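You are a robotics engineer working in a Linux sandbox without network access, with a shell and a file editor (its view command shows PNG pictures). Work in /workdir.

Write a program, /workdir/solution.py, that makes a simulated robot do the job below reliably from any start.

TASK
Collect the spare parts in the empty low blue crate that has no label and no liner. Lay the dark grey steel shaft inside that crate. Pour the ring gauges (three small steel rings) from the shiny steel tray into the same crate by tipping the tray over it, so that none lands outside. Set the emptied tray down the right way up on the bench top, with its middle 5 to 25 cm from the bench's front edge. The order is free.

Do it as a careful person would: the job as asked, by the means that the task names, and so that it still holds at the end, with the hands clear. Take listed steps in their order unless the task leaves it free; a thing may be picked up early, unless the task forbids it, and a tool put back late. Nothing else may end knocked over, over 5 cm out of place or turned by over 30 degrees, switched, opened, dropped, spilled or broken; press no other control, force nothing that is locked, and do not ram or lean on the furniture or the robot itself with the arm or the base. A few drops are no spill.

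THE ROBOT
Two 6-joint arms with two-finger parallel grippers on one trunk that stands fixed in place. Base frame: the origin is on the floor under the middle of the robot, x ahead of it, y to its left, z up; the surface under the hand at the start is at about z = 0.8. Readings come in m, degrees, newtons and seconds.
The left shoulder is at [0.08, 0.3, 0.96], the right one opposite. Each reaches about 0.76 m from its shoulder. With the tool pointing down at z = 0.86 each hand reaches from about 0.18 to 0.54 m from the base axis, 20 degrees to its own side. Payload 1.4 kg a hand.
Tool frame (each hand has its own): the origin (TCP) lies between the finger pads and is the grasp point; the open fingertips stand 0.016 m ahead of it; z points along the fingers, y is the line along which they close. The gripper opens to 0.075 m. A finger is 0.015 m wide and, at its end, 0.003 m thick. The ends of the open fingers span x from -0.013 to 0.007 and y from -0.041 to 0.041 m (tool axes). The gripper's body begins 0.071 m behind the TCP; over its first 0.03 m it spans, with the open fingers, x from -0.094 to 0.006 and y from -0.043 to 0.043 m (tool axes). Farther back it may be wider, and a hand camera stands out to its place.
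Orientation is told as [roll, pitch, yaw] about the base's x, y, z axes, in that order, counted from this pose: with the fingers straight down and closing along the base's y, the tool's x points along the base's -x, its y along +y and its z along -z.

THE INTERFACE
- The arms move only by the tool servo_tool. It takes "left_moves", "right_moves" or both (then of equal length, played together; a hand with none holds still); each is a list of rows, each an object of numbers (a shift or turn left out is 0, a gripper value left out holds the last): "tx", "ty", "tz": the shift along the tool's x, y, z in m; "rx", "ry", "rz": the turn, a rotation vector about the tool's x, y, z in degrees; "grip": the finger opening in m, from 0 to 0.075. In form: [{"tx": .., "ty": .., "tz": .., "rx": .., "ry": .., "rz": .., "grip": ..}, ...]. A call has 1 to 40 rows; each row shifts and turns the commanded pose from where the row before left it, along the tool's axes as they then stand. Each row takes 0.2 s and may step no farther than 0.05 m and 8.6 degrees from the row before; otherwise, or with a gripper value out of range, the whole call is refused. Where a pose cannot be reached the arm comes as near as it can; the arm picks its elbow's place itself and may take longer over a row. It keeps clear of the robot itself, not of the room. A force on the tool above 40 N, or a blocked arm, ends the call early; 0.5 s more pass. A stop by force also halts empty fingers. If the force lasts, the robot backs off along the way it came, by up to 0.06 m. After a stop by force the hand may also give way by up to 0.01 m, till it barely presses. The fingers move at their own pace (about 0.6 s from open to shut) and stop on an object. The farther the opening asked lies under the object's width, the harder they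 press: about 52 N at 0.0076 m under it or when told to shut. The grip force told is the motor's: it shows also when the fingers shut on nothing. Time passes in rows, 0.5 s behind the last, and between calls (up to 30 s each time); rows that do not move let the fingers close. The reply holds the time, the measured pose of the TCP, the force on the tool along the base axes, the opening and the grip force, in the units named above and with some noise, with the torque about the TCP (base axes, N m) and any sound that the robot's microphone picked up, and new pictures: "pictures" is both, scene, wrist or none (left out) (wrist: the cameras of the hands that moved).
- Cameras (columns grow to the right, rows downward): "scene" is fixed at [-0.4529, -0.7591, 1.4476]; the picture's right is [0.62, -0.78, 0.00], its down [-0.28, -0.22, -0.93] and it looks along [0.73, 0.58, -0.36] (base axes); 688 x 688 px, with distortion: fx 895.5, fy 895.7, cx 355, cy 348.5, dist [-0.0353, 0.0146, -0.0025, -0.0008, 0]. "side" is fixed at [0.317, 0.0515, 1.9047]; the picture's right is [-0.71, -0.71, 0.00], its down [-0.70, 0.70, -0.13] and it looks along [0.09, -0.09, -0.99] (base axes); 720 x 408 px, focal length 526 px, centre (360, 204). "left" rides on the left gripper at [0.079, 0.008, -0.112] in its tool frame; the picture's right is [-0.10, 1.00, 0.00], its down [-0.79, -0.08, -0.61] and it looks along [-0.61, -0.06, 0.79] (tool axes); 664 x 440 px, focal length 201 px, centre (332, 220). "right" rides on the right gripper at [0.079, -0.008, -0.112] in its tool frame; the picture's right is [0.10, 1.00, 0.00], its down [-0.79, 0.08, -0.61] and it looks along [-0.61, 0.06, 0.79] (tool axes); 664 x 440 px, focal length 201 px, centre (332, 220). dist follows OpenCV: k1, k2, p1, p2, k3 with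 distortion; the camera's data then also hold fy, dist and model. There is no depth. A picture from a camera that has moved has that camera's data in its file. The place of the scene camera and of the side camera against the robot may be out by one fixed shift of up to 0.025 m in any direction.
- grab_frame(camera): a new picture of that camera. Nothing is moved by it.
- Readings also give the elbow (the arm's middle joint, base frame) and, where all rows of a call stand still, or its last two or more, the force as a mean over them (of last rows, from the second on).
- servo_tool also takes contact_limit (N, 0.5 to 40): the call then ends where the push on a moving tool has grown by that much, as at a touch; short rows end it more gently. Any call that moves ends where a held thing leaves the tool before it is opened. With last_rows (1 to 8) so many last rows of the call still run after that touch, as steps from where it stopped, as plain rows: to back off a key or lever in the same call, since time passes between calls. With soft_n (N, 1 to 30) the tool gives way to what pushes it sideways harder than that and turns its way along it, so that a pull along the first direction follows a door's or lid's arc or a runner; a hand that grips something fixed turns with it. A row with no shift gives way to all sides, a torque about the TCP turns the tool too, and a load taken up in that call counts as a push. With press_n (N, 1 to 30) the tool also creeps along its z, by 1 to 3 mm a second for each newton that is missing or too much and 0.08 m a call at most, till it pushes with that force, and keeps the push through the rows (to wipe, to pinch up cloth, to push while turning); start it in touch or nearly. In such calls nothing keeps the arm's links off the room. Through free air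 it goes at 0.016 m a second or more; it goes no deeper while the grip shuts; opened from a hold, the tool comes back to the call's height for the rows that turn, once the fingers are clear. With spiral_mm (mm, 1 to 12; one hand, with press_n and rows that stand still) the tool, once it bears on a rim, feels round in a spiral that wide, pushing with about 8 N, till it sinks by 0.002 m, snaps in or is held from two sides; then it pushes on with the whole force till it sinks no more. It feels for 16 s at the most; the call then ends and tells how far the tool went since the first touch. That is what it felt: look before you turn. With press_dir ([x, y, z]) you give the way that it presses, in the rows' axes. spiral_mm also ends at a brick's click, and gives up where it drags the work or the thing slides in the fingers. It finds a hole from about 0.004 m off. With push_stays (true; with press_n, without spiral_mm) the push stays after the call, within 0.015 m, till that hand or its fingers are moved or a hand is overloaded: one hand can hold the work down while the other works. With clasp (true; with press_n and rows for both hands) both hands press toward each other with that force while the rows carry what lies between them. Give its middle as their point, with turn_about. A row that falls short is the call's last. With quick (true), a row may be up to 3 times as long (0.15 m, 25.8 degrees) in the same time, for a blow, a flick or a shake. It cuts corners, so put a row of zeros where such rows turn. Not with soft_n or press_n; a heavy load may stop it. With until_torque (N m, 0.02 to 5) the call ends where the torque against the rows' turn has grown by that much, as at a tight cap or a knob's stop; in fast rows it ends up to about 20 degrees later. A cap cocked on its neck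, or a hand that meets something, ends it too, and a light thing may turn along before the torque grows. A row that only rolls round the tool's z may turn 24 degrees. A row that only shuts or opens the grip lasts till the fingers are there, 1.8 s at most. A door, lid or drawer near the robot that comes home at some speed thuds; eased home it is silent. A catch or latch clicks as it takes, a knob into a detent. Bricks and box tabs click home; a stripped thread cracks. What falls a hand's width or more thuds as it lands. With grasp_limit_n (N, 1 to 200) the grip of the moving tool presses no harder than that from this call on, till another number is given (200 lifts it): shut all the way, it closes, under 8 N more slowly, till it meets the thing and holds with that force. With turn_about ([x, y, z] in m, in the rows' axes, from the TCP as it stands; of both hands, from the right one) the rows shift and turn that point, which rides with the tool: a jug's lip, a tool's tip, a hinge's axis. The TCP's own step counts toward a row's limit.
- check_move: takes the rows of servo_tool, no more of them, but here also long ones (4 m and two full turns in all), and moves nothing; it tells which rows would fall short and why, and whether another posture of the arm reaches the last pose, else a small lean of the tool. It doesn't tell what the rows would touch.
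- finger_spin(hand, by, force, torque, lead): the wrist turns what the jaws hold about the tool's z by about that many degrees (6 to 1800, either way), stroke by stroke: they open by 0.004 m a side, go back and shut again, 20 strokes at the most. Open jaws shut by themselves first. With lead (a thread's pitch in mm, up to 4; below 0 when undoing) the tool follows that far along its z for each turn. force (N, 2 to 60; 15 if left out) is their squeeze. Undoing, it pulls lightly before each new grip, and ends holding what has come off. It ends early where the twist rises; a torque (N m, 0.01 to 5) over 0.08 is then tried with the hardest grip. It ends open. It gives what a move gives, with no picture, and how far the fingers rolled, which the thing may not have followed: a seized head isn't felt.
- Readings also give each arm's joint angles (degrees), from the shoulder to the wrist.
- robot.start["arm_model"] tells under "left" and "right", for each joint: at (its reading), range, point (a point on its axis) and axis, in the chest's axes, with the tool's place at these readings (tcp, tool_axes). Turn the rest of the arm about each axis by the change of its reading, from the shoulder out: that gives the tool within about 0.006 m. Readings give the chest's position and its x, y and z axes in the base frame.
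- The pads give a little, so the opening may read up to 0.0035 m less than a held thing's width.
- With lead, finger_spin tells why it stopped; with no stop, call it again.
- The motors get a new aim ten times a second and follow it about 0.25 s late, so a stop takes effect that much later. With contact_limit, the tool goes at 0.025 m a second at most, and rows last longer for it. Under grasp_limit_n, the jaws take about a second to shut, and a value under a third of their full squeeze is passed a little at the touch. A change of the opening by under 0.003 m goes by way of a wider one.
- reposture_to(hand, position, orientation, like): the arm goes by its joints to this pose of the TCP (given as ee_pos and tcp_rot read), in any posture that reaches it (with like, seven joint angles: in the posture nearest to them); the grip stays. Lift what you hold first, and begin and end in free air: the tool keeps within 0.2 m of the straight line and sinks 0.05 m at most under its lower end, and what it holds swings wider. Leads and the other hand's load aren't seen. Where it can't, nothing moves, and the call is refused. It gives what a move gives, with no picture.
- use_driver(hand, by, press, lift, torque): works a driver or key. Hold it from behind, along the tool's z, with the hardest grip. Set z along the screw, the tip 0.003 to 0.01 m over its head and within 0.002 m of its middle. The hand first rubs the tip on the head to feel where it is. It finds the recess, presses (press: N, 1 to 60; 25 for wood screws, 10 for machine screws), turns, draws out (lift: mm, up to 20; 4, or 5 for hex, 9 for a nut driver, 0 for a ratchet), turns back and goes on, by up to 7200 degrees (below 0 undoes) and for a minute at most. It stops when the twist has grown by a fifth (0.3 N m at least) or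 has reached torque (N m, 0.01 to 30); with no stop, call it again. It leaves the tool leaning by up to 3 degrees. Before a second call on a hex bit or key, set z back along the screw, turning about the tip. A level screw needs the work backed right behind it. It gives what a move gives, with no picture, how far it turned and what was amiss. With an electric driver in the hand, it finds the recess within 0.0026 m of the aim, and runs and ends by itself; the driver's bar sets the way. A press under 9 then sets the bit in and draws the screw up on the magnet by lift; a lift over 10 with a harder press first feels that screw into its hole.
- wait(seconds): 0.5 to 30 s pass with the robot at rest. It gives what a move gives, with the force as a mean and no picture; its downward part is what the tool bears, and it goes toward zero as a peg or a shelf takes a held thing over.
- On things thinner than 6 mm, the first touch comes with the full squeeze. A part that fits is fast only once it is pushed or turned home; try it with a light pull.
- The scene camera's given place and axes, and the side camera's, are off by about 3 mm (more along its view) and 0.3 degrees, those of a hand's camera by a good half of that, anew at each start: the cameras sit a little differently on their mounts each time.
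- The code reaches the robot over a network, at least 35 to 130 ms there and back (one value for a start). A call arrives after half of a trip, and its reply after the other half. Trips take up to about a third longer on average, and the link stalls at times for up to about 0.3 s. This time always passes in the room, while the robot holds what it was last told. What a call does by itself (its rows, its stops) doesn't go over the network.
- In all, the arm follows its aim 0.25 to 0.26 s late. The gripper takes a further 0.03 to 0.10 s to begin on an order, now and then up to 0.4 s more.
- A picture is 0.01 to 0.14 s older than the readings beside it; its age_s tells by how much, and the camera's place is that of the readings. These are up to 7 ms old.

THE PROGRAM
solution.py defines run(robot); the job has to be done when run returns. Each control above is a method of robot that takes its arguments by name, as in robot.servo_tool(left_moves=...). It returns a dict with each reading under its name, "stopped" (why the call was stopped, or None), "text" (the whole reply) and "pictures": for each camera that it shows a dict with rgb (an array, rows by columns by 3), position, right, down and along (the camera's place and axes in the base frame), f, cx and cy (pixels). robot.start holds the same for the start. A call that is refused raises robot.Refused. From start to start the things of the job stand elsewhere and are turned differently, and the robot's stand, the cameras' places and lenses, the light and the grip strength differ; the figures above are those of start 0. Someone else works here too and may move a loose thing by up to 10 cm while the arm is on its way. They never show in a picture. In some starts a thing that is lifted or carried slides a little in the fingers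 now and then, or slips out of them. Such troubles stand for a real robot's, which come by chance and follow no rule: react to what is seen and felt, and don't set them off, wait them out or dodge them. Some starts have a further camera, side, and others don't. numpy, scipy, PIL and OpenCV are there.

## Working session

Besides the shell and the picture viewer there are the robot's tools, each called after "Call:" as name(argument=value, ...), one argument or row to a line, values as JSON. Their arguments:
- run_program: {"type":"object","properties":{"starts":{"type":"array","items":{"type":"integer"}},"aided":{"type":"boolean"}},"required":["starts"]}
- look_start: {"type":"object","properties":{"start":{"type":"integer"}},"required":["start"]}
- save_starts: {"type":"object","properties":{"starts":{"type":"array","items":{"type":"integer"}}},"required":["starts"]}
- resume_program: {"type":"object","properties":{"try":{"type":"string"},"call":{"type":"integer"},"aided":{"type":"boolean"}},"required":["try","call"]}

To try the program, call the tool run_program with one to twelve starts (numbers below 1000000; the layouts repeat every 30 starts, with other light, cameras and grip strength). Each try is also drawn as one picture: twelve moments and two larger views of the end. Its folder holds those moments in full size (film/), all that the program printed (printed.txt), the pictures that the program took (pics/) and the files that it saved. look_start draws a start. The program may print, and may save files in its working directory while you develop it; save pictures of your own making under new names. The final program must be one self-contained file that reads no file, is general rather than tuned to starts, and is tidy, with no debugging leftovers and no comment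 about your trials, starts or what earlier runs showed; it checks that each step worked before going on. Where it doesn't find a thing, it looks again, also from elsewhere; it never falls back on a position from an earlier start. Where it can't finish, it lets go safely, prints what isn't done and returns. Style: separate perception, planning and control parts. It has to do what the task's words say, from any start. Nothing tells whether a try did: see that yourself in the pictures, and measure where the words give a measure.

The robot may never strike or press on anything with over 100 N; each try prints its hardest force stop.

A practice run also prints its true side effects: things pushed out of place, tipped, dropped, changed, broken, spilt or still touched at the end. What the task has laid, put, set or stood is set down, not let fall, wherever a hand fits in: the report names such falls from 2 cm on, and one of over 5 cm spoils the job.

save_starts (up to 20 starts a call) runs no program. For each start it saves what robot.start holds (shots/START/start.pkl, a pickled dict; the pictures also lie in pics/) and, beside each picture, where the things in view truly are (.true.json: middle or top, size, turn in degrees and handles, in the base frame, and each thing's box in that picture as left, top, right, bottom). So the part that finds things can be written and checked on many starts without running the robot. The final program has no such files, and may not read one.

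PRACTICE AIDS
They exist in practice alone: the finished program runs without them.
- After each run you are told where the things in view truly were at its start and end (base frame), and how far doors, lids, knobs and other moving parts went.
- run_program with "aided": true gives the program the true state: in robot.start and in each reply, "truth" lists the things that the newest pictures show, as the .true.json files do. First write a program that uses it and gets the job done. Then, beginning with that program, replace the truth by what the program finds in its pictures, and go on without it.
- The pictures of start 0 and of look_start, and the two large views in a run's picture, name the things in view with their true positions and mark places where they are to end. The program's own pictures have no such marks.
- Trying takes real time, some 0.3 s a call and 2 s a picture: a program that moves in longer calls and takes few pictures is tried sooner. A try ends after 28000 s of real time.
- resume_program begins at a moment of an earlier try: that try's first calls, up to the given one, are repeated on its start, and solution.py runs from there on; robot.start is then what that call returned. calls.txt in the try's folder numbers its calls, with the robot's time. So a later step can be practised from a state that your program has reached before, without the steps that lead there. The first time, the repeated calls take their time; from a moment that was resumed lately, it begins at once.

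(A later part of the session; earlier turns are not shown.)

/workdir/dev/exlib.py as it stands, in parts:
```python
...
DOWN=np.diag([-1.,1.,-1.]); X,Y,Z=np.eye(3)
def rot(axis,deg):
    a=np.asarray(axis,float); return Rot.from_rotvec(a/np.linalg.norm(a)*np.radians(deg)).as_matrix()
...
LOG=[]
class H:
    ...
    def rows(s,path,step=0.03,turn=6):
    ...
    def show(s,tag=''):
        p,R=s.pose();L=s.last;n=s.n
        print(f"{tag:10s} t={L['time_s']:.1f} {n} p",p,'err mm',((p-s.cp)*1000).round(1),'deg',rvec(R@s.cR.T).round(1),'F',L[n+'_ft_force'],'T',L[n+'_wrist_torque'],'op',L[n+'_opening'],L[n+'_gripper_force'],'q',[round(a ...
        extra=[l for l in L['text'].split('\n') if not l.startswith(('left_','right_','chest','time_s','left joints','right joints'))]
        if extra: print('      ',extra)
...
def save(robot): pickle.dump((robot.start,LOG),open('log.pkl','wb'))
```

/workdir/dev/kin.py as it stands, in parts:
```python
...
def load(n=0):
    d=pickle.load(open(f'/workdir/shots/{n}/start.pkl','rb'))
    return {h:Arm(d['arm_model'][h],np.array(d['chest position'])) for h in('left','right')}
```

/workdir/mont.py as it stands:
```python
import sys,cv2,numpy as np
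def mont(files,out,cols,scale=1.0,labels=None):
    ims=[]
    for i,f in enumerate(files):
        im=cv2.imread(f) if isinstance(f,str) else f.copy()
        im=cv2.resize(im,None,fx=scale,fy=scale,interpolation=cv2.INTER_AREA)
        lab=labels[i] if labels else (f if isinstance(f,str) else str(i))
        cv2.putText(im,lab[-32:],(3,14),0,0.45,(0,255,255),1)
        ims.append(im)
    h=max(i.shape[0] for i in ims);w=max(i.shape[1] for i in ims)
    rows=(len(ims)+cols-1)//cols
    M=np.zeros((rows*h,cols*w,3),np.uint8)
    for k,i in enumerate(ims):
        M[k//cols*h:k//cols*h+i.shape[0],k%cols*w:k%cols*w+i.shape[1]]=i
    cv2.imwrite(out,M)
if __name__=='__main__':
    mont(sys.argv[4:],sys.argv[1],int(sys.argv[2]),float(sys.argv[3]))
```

View /workdir/v/a.png

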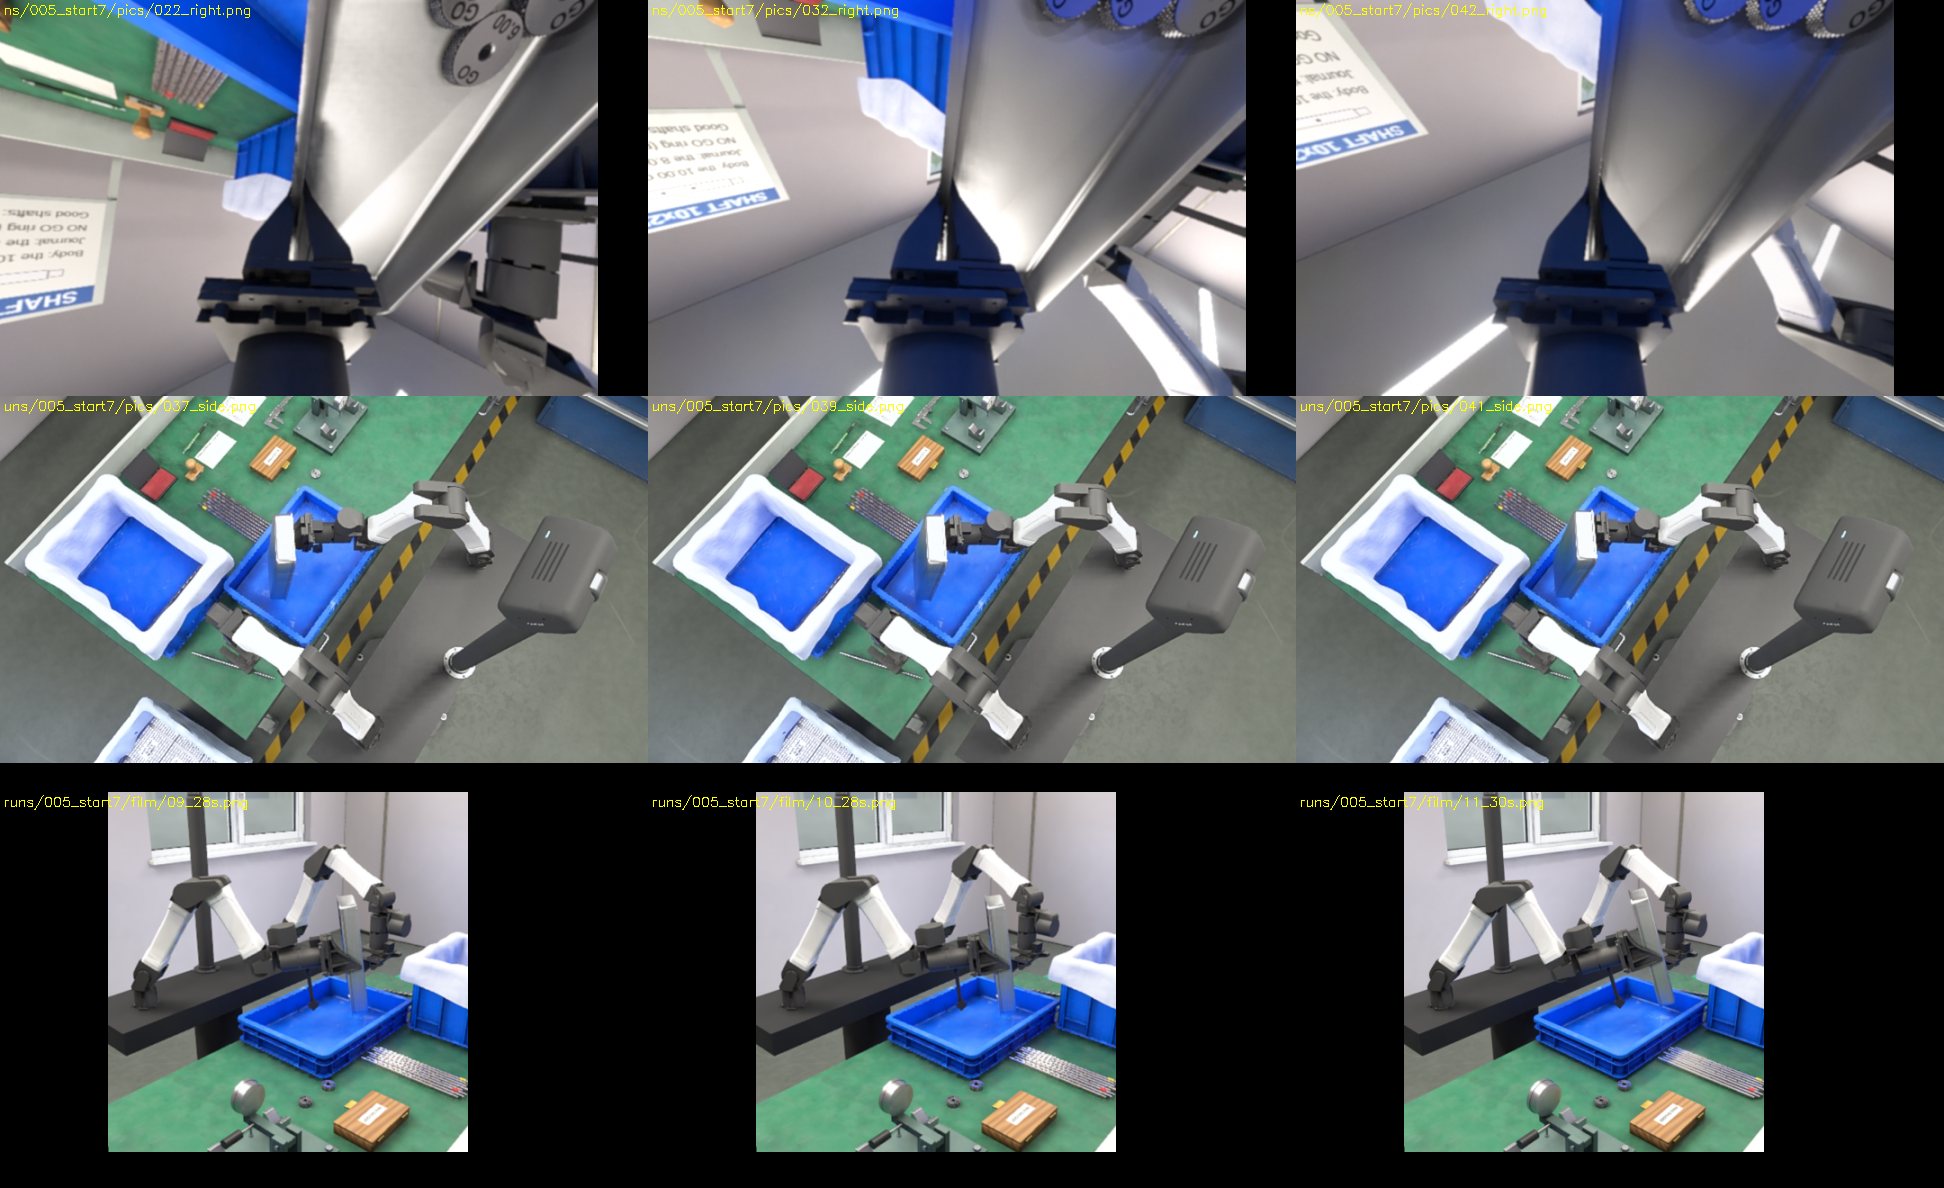

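```bash
cd /workdir/dev; cat > vis.py <<'E'
import numpy as np, cv2, pickle, json, glob, sys
sys.path.insert(0,'/workdir')
from mont import mont
from scipy.spatial.transform import Rotation as Rot
np.set_printoptions(precision=4,suppress=True,linewidth=170)
def start(n): return pickle.load(open(f'/workdir/shots/{n}/start.pkl','rb'))
def things(n):
    T={}
    for f in glob.glob(f'/workdir/shots/{n}/pics/*.true.json'):
        for t in json.load(open(f))['things']:
            if 'centre' in t: T[t['name']]=t
    return T
def camR(p): return Rot.from_matrix(np.array([p['right'],p['down'],p['along']]).T).as_matrix()
def proj(p,P,R=None,c=None):
    R=camR(p) if R is None else R; c=p['position'] if c is None else c
    q=(np.asarray(P,float)-c)@R; x=q[...,:2]/q[...,2:]
    if 'dist' in p:
        k1,k2,p1,p2,k3=p['dist']; r=(x**2).sum(-1,keepdims=True);a,b=x[...,:1],x[...,1:]
        x=x*(1+k1*r+k2*r*r+k3*r**3)+np.concatenate([2*p1*a*b+p2*(r+2*a*a),p1*(r+2*b*b)+2*p2*a*b],-1)
    return x*[p['f'],p.get('fy',p['f'])]+[p['cx'],p['cy']]
def rect(c,l,w,z,n=30):
    C=np.array([[1,1],[-1,1],[-1,-1],[1,-1],[1,1]])*[l/2,w/2]
    P=np.concatenate([np.linspace(C[i],C[i+1],n) for i in range(4)])+c[:2]
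    return np.c_[P,np.full(len(P),z)]
def ortho(p,z,box,res,R=None,c=None):
    xs=np.arange(box[1],box[0],-res);ys=np.arange(box[3],box[2],-res)
    Y,X=np.meshgrid(ys,xs);P=np.stack([X,Y,np.full_like(X,z)],-1)
    uv=proj(p,P,R,c).astype(np.float32)-0.5
    return cv2.remap(p['rgb'][...,::-1],uv[...,0],uv[...,1],cv2.INTER_CUBIC)
E
cat > t4.py <<'E'
from vis import *
ims=[]
for n,cam in((1,'side'),(3,'side'),(3,'scene'),(12,'scene')):
    d=start(n);T=things(n);p=d['pictures'][cam]
    c=np.array(T['empty low crate']['centre']);t=np.array(T['steel wash tray']['centre'])
    S=3
    im=cv2.resize(p['rgb'][...,::-1],None,fx=S,fy=S,interpolation=cv2.INTER_CUBIC)
    allp=[]
    for P in(rect(c,.3,.41,.875),rect(c,.26,.37,.875),rect(c,.26,.37,.814),rect(c,.3,.41,.8),rect(t,.3,.13,.845),rect(t,.3,.13,.8)):
        uv=proj(p,P)*S;allp.append(uv)
        for u in uv: cv2.circle(im,tuple(np.round(u).astype(int)),1,(0,0,255),-1)
    a=np.concatenate(allp);lo=np.maximum(a.min(0)-30,0).astype(int);hi=(a.max(0)+30).astype(int)
    im=im[lo[1]:hi[1],lo[0]:hi[0]]
    s=min(950/im.shape[1],750/im.shape[0]);ims.append(cv2.resize(im,None,fx=s,fy=s,interpolation=cv2.INTER_AREA))
mont(ims,'/workdir/v/a.png',2)
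E
python3 t4.py
```

```text
(no output)
```

View /workdir/v/a.png

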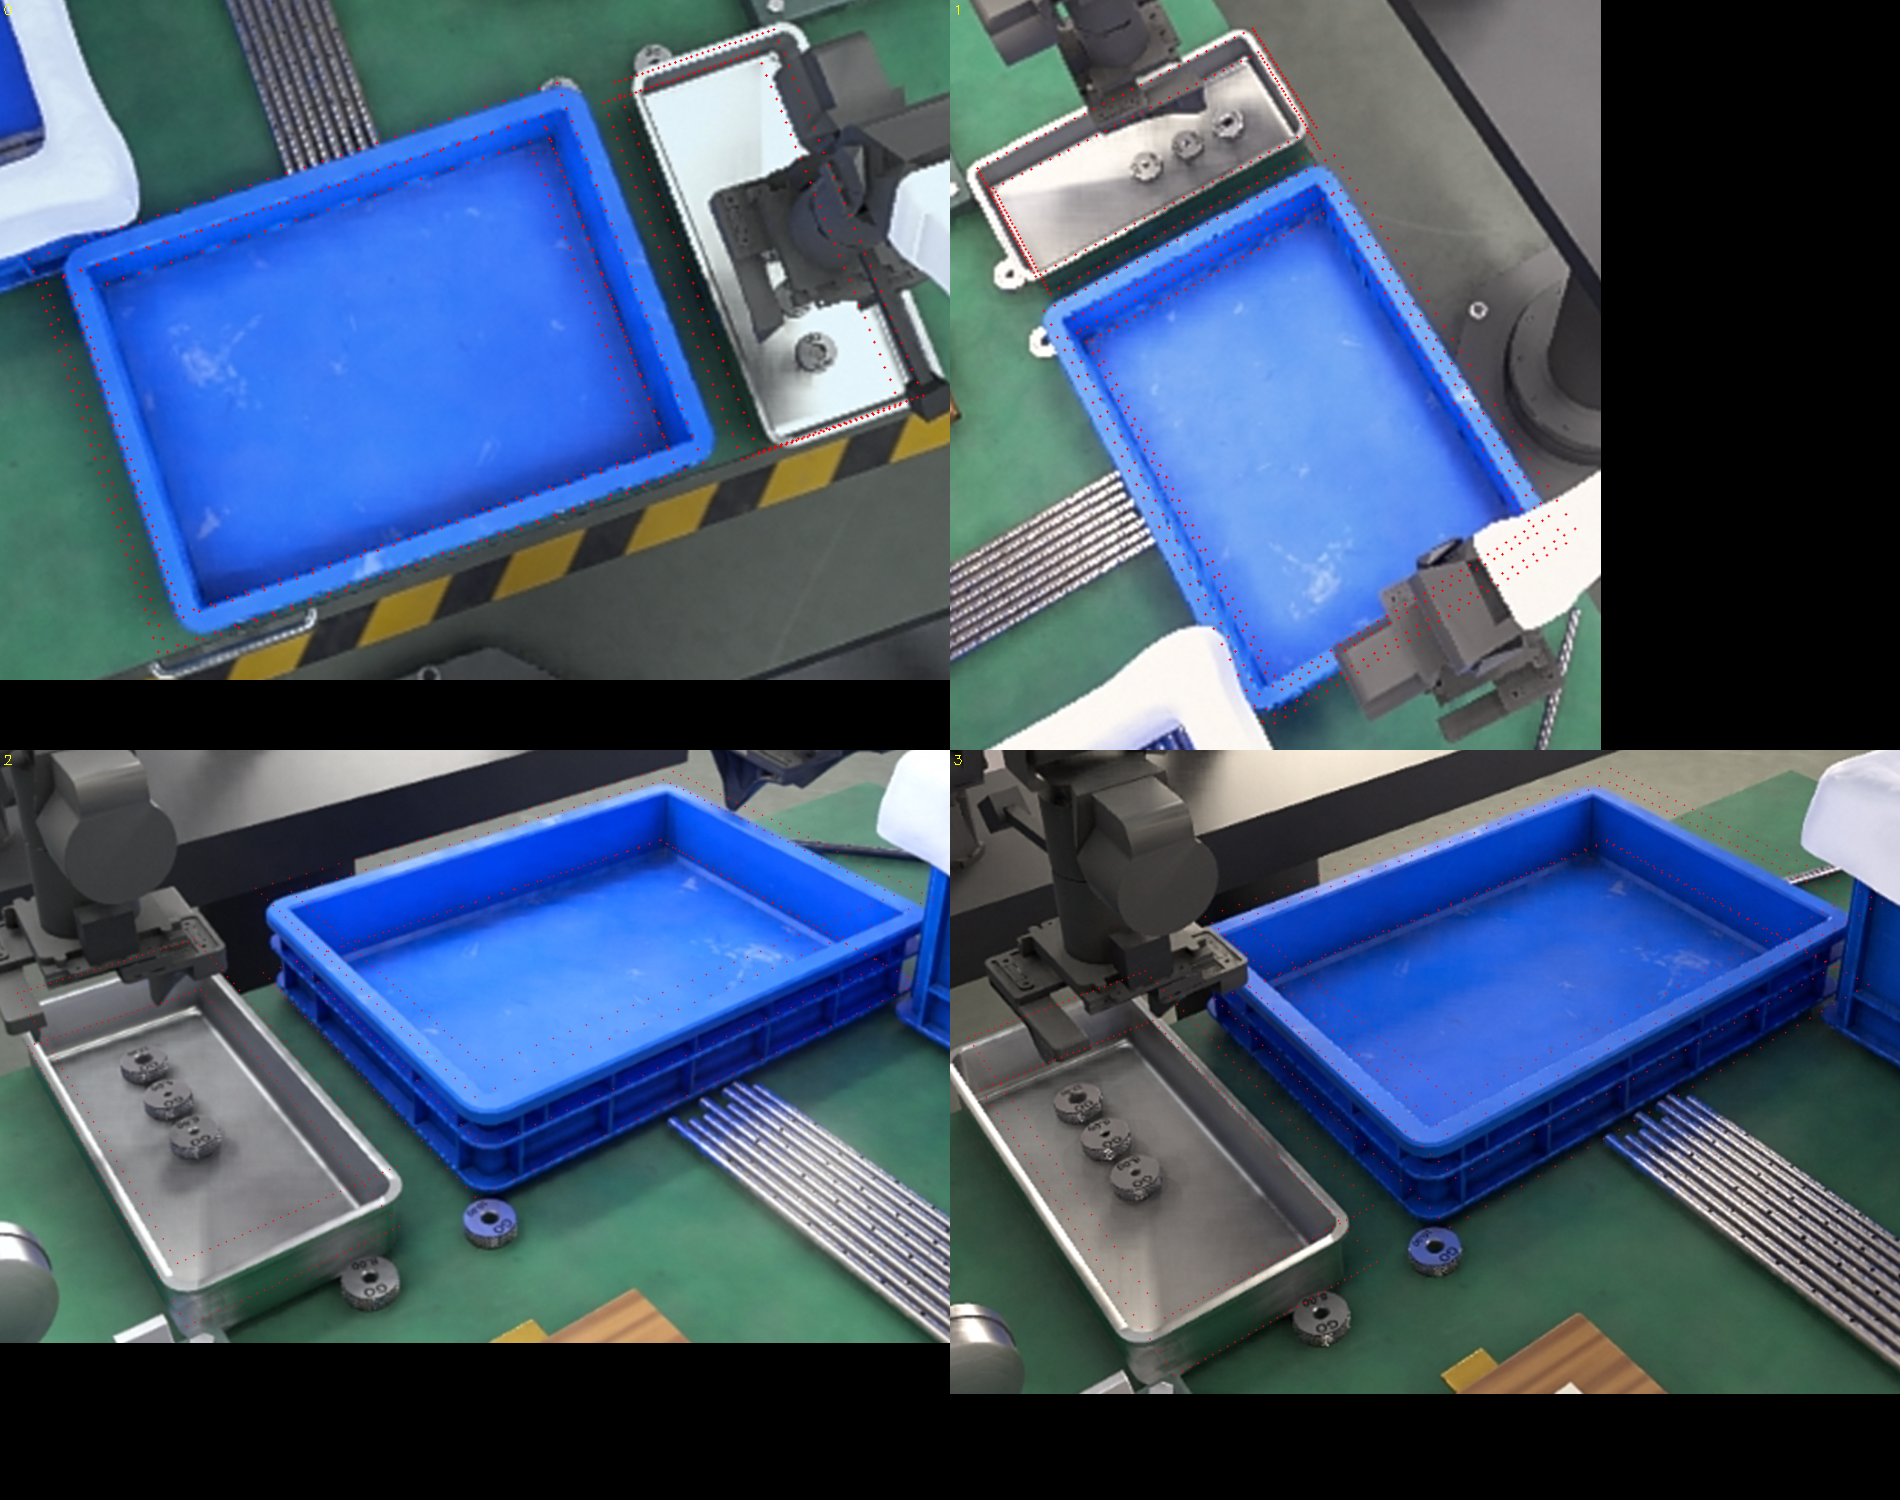

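```bash
cd /workdir/dev; cat > e4.py <<'E'
def both(robot,L,R,pl,Rl,pr,Rr,grip=None,tag=''):
    a=L.rows([(pl,Rl)],0.04,8);b=R.rows([(pr,Rr)],0.04,8)
    n=max(len(a),len(b))+1;a+=[{} for _ in range(n-len(a))];b+=[{} for _ in range(n-len(b))]
    if grip is not None: a[0]['grip']=grip;b[0]['grip']=grip
    r=robot.servo_tool(left_moves=a,right_moves=b,**({'pictures':'wrist'} if tag else {}))
    L.last=R.last=r;L.show(tag);R.show(tag)
    if tag: LOG.append((tag,'wrist',r))
def run(robot):
    L=H(robot,'left');R=H(robot,'right')
    both(robot,L,R,L.cp+[-.01,0,.07],DOWN,R.cp+[-.01,0,.07],DOWN)
    both(robot,L,R,[.36,.3,1.0],DOWN,[.36,-.3,1.0],DOWN,0.002,'A')
    both(robot,L,R,[.35,.12,.99],rot(Z,-20)@DOWN,[.35,-.12,.99],rot(Z,20)@DOWN,None,'B')
    both(robot,L,R,[.42,.3,.93],rot(Z,0)@DOWN,[.42,-.36,.92],rot(Y,8)@DOWN,0.04,'C')
    both(robot,L,R,[.40,.3,.93],rot(Z,-80)@DOWN,[.42,-.1,1.02],rot(Z,30)@rot(Y,-100)@DOWN,None,'D')
    save(robot)
E
cat exlib.py e4.py > ../solution.py
```

```text
(no output)
```

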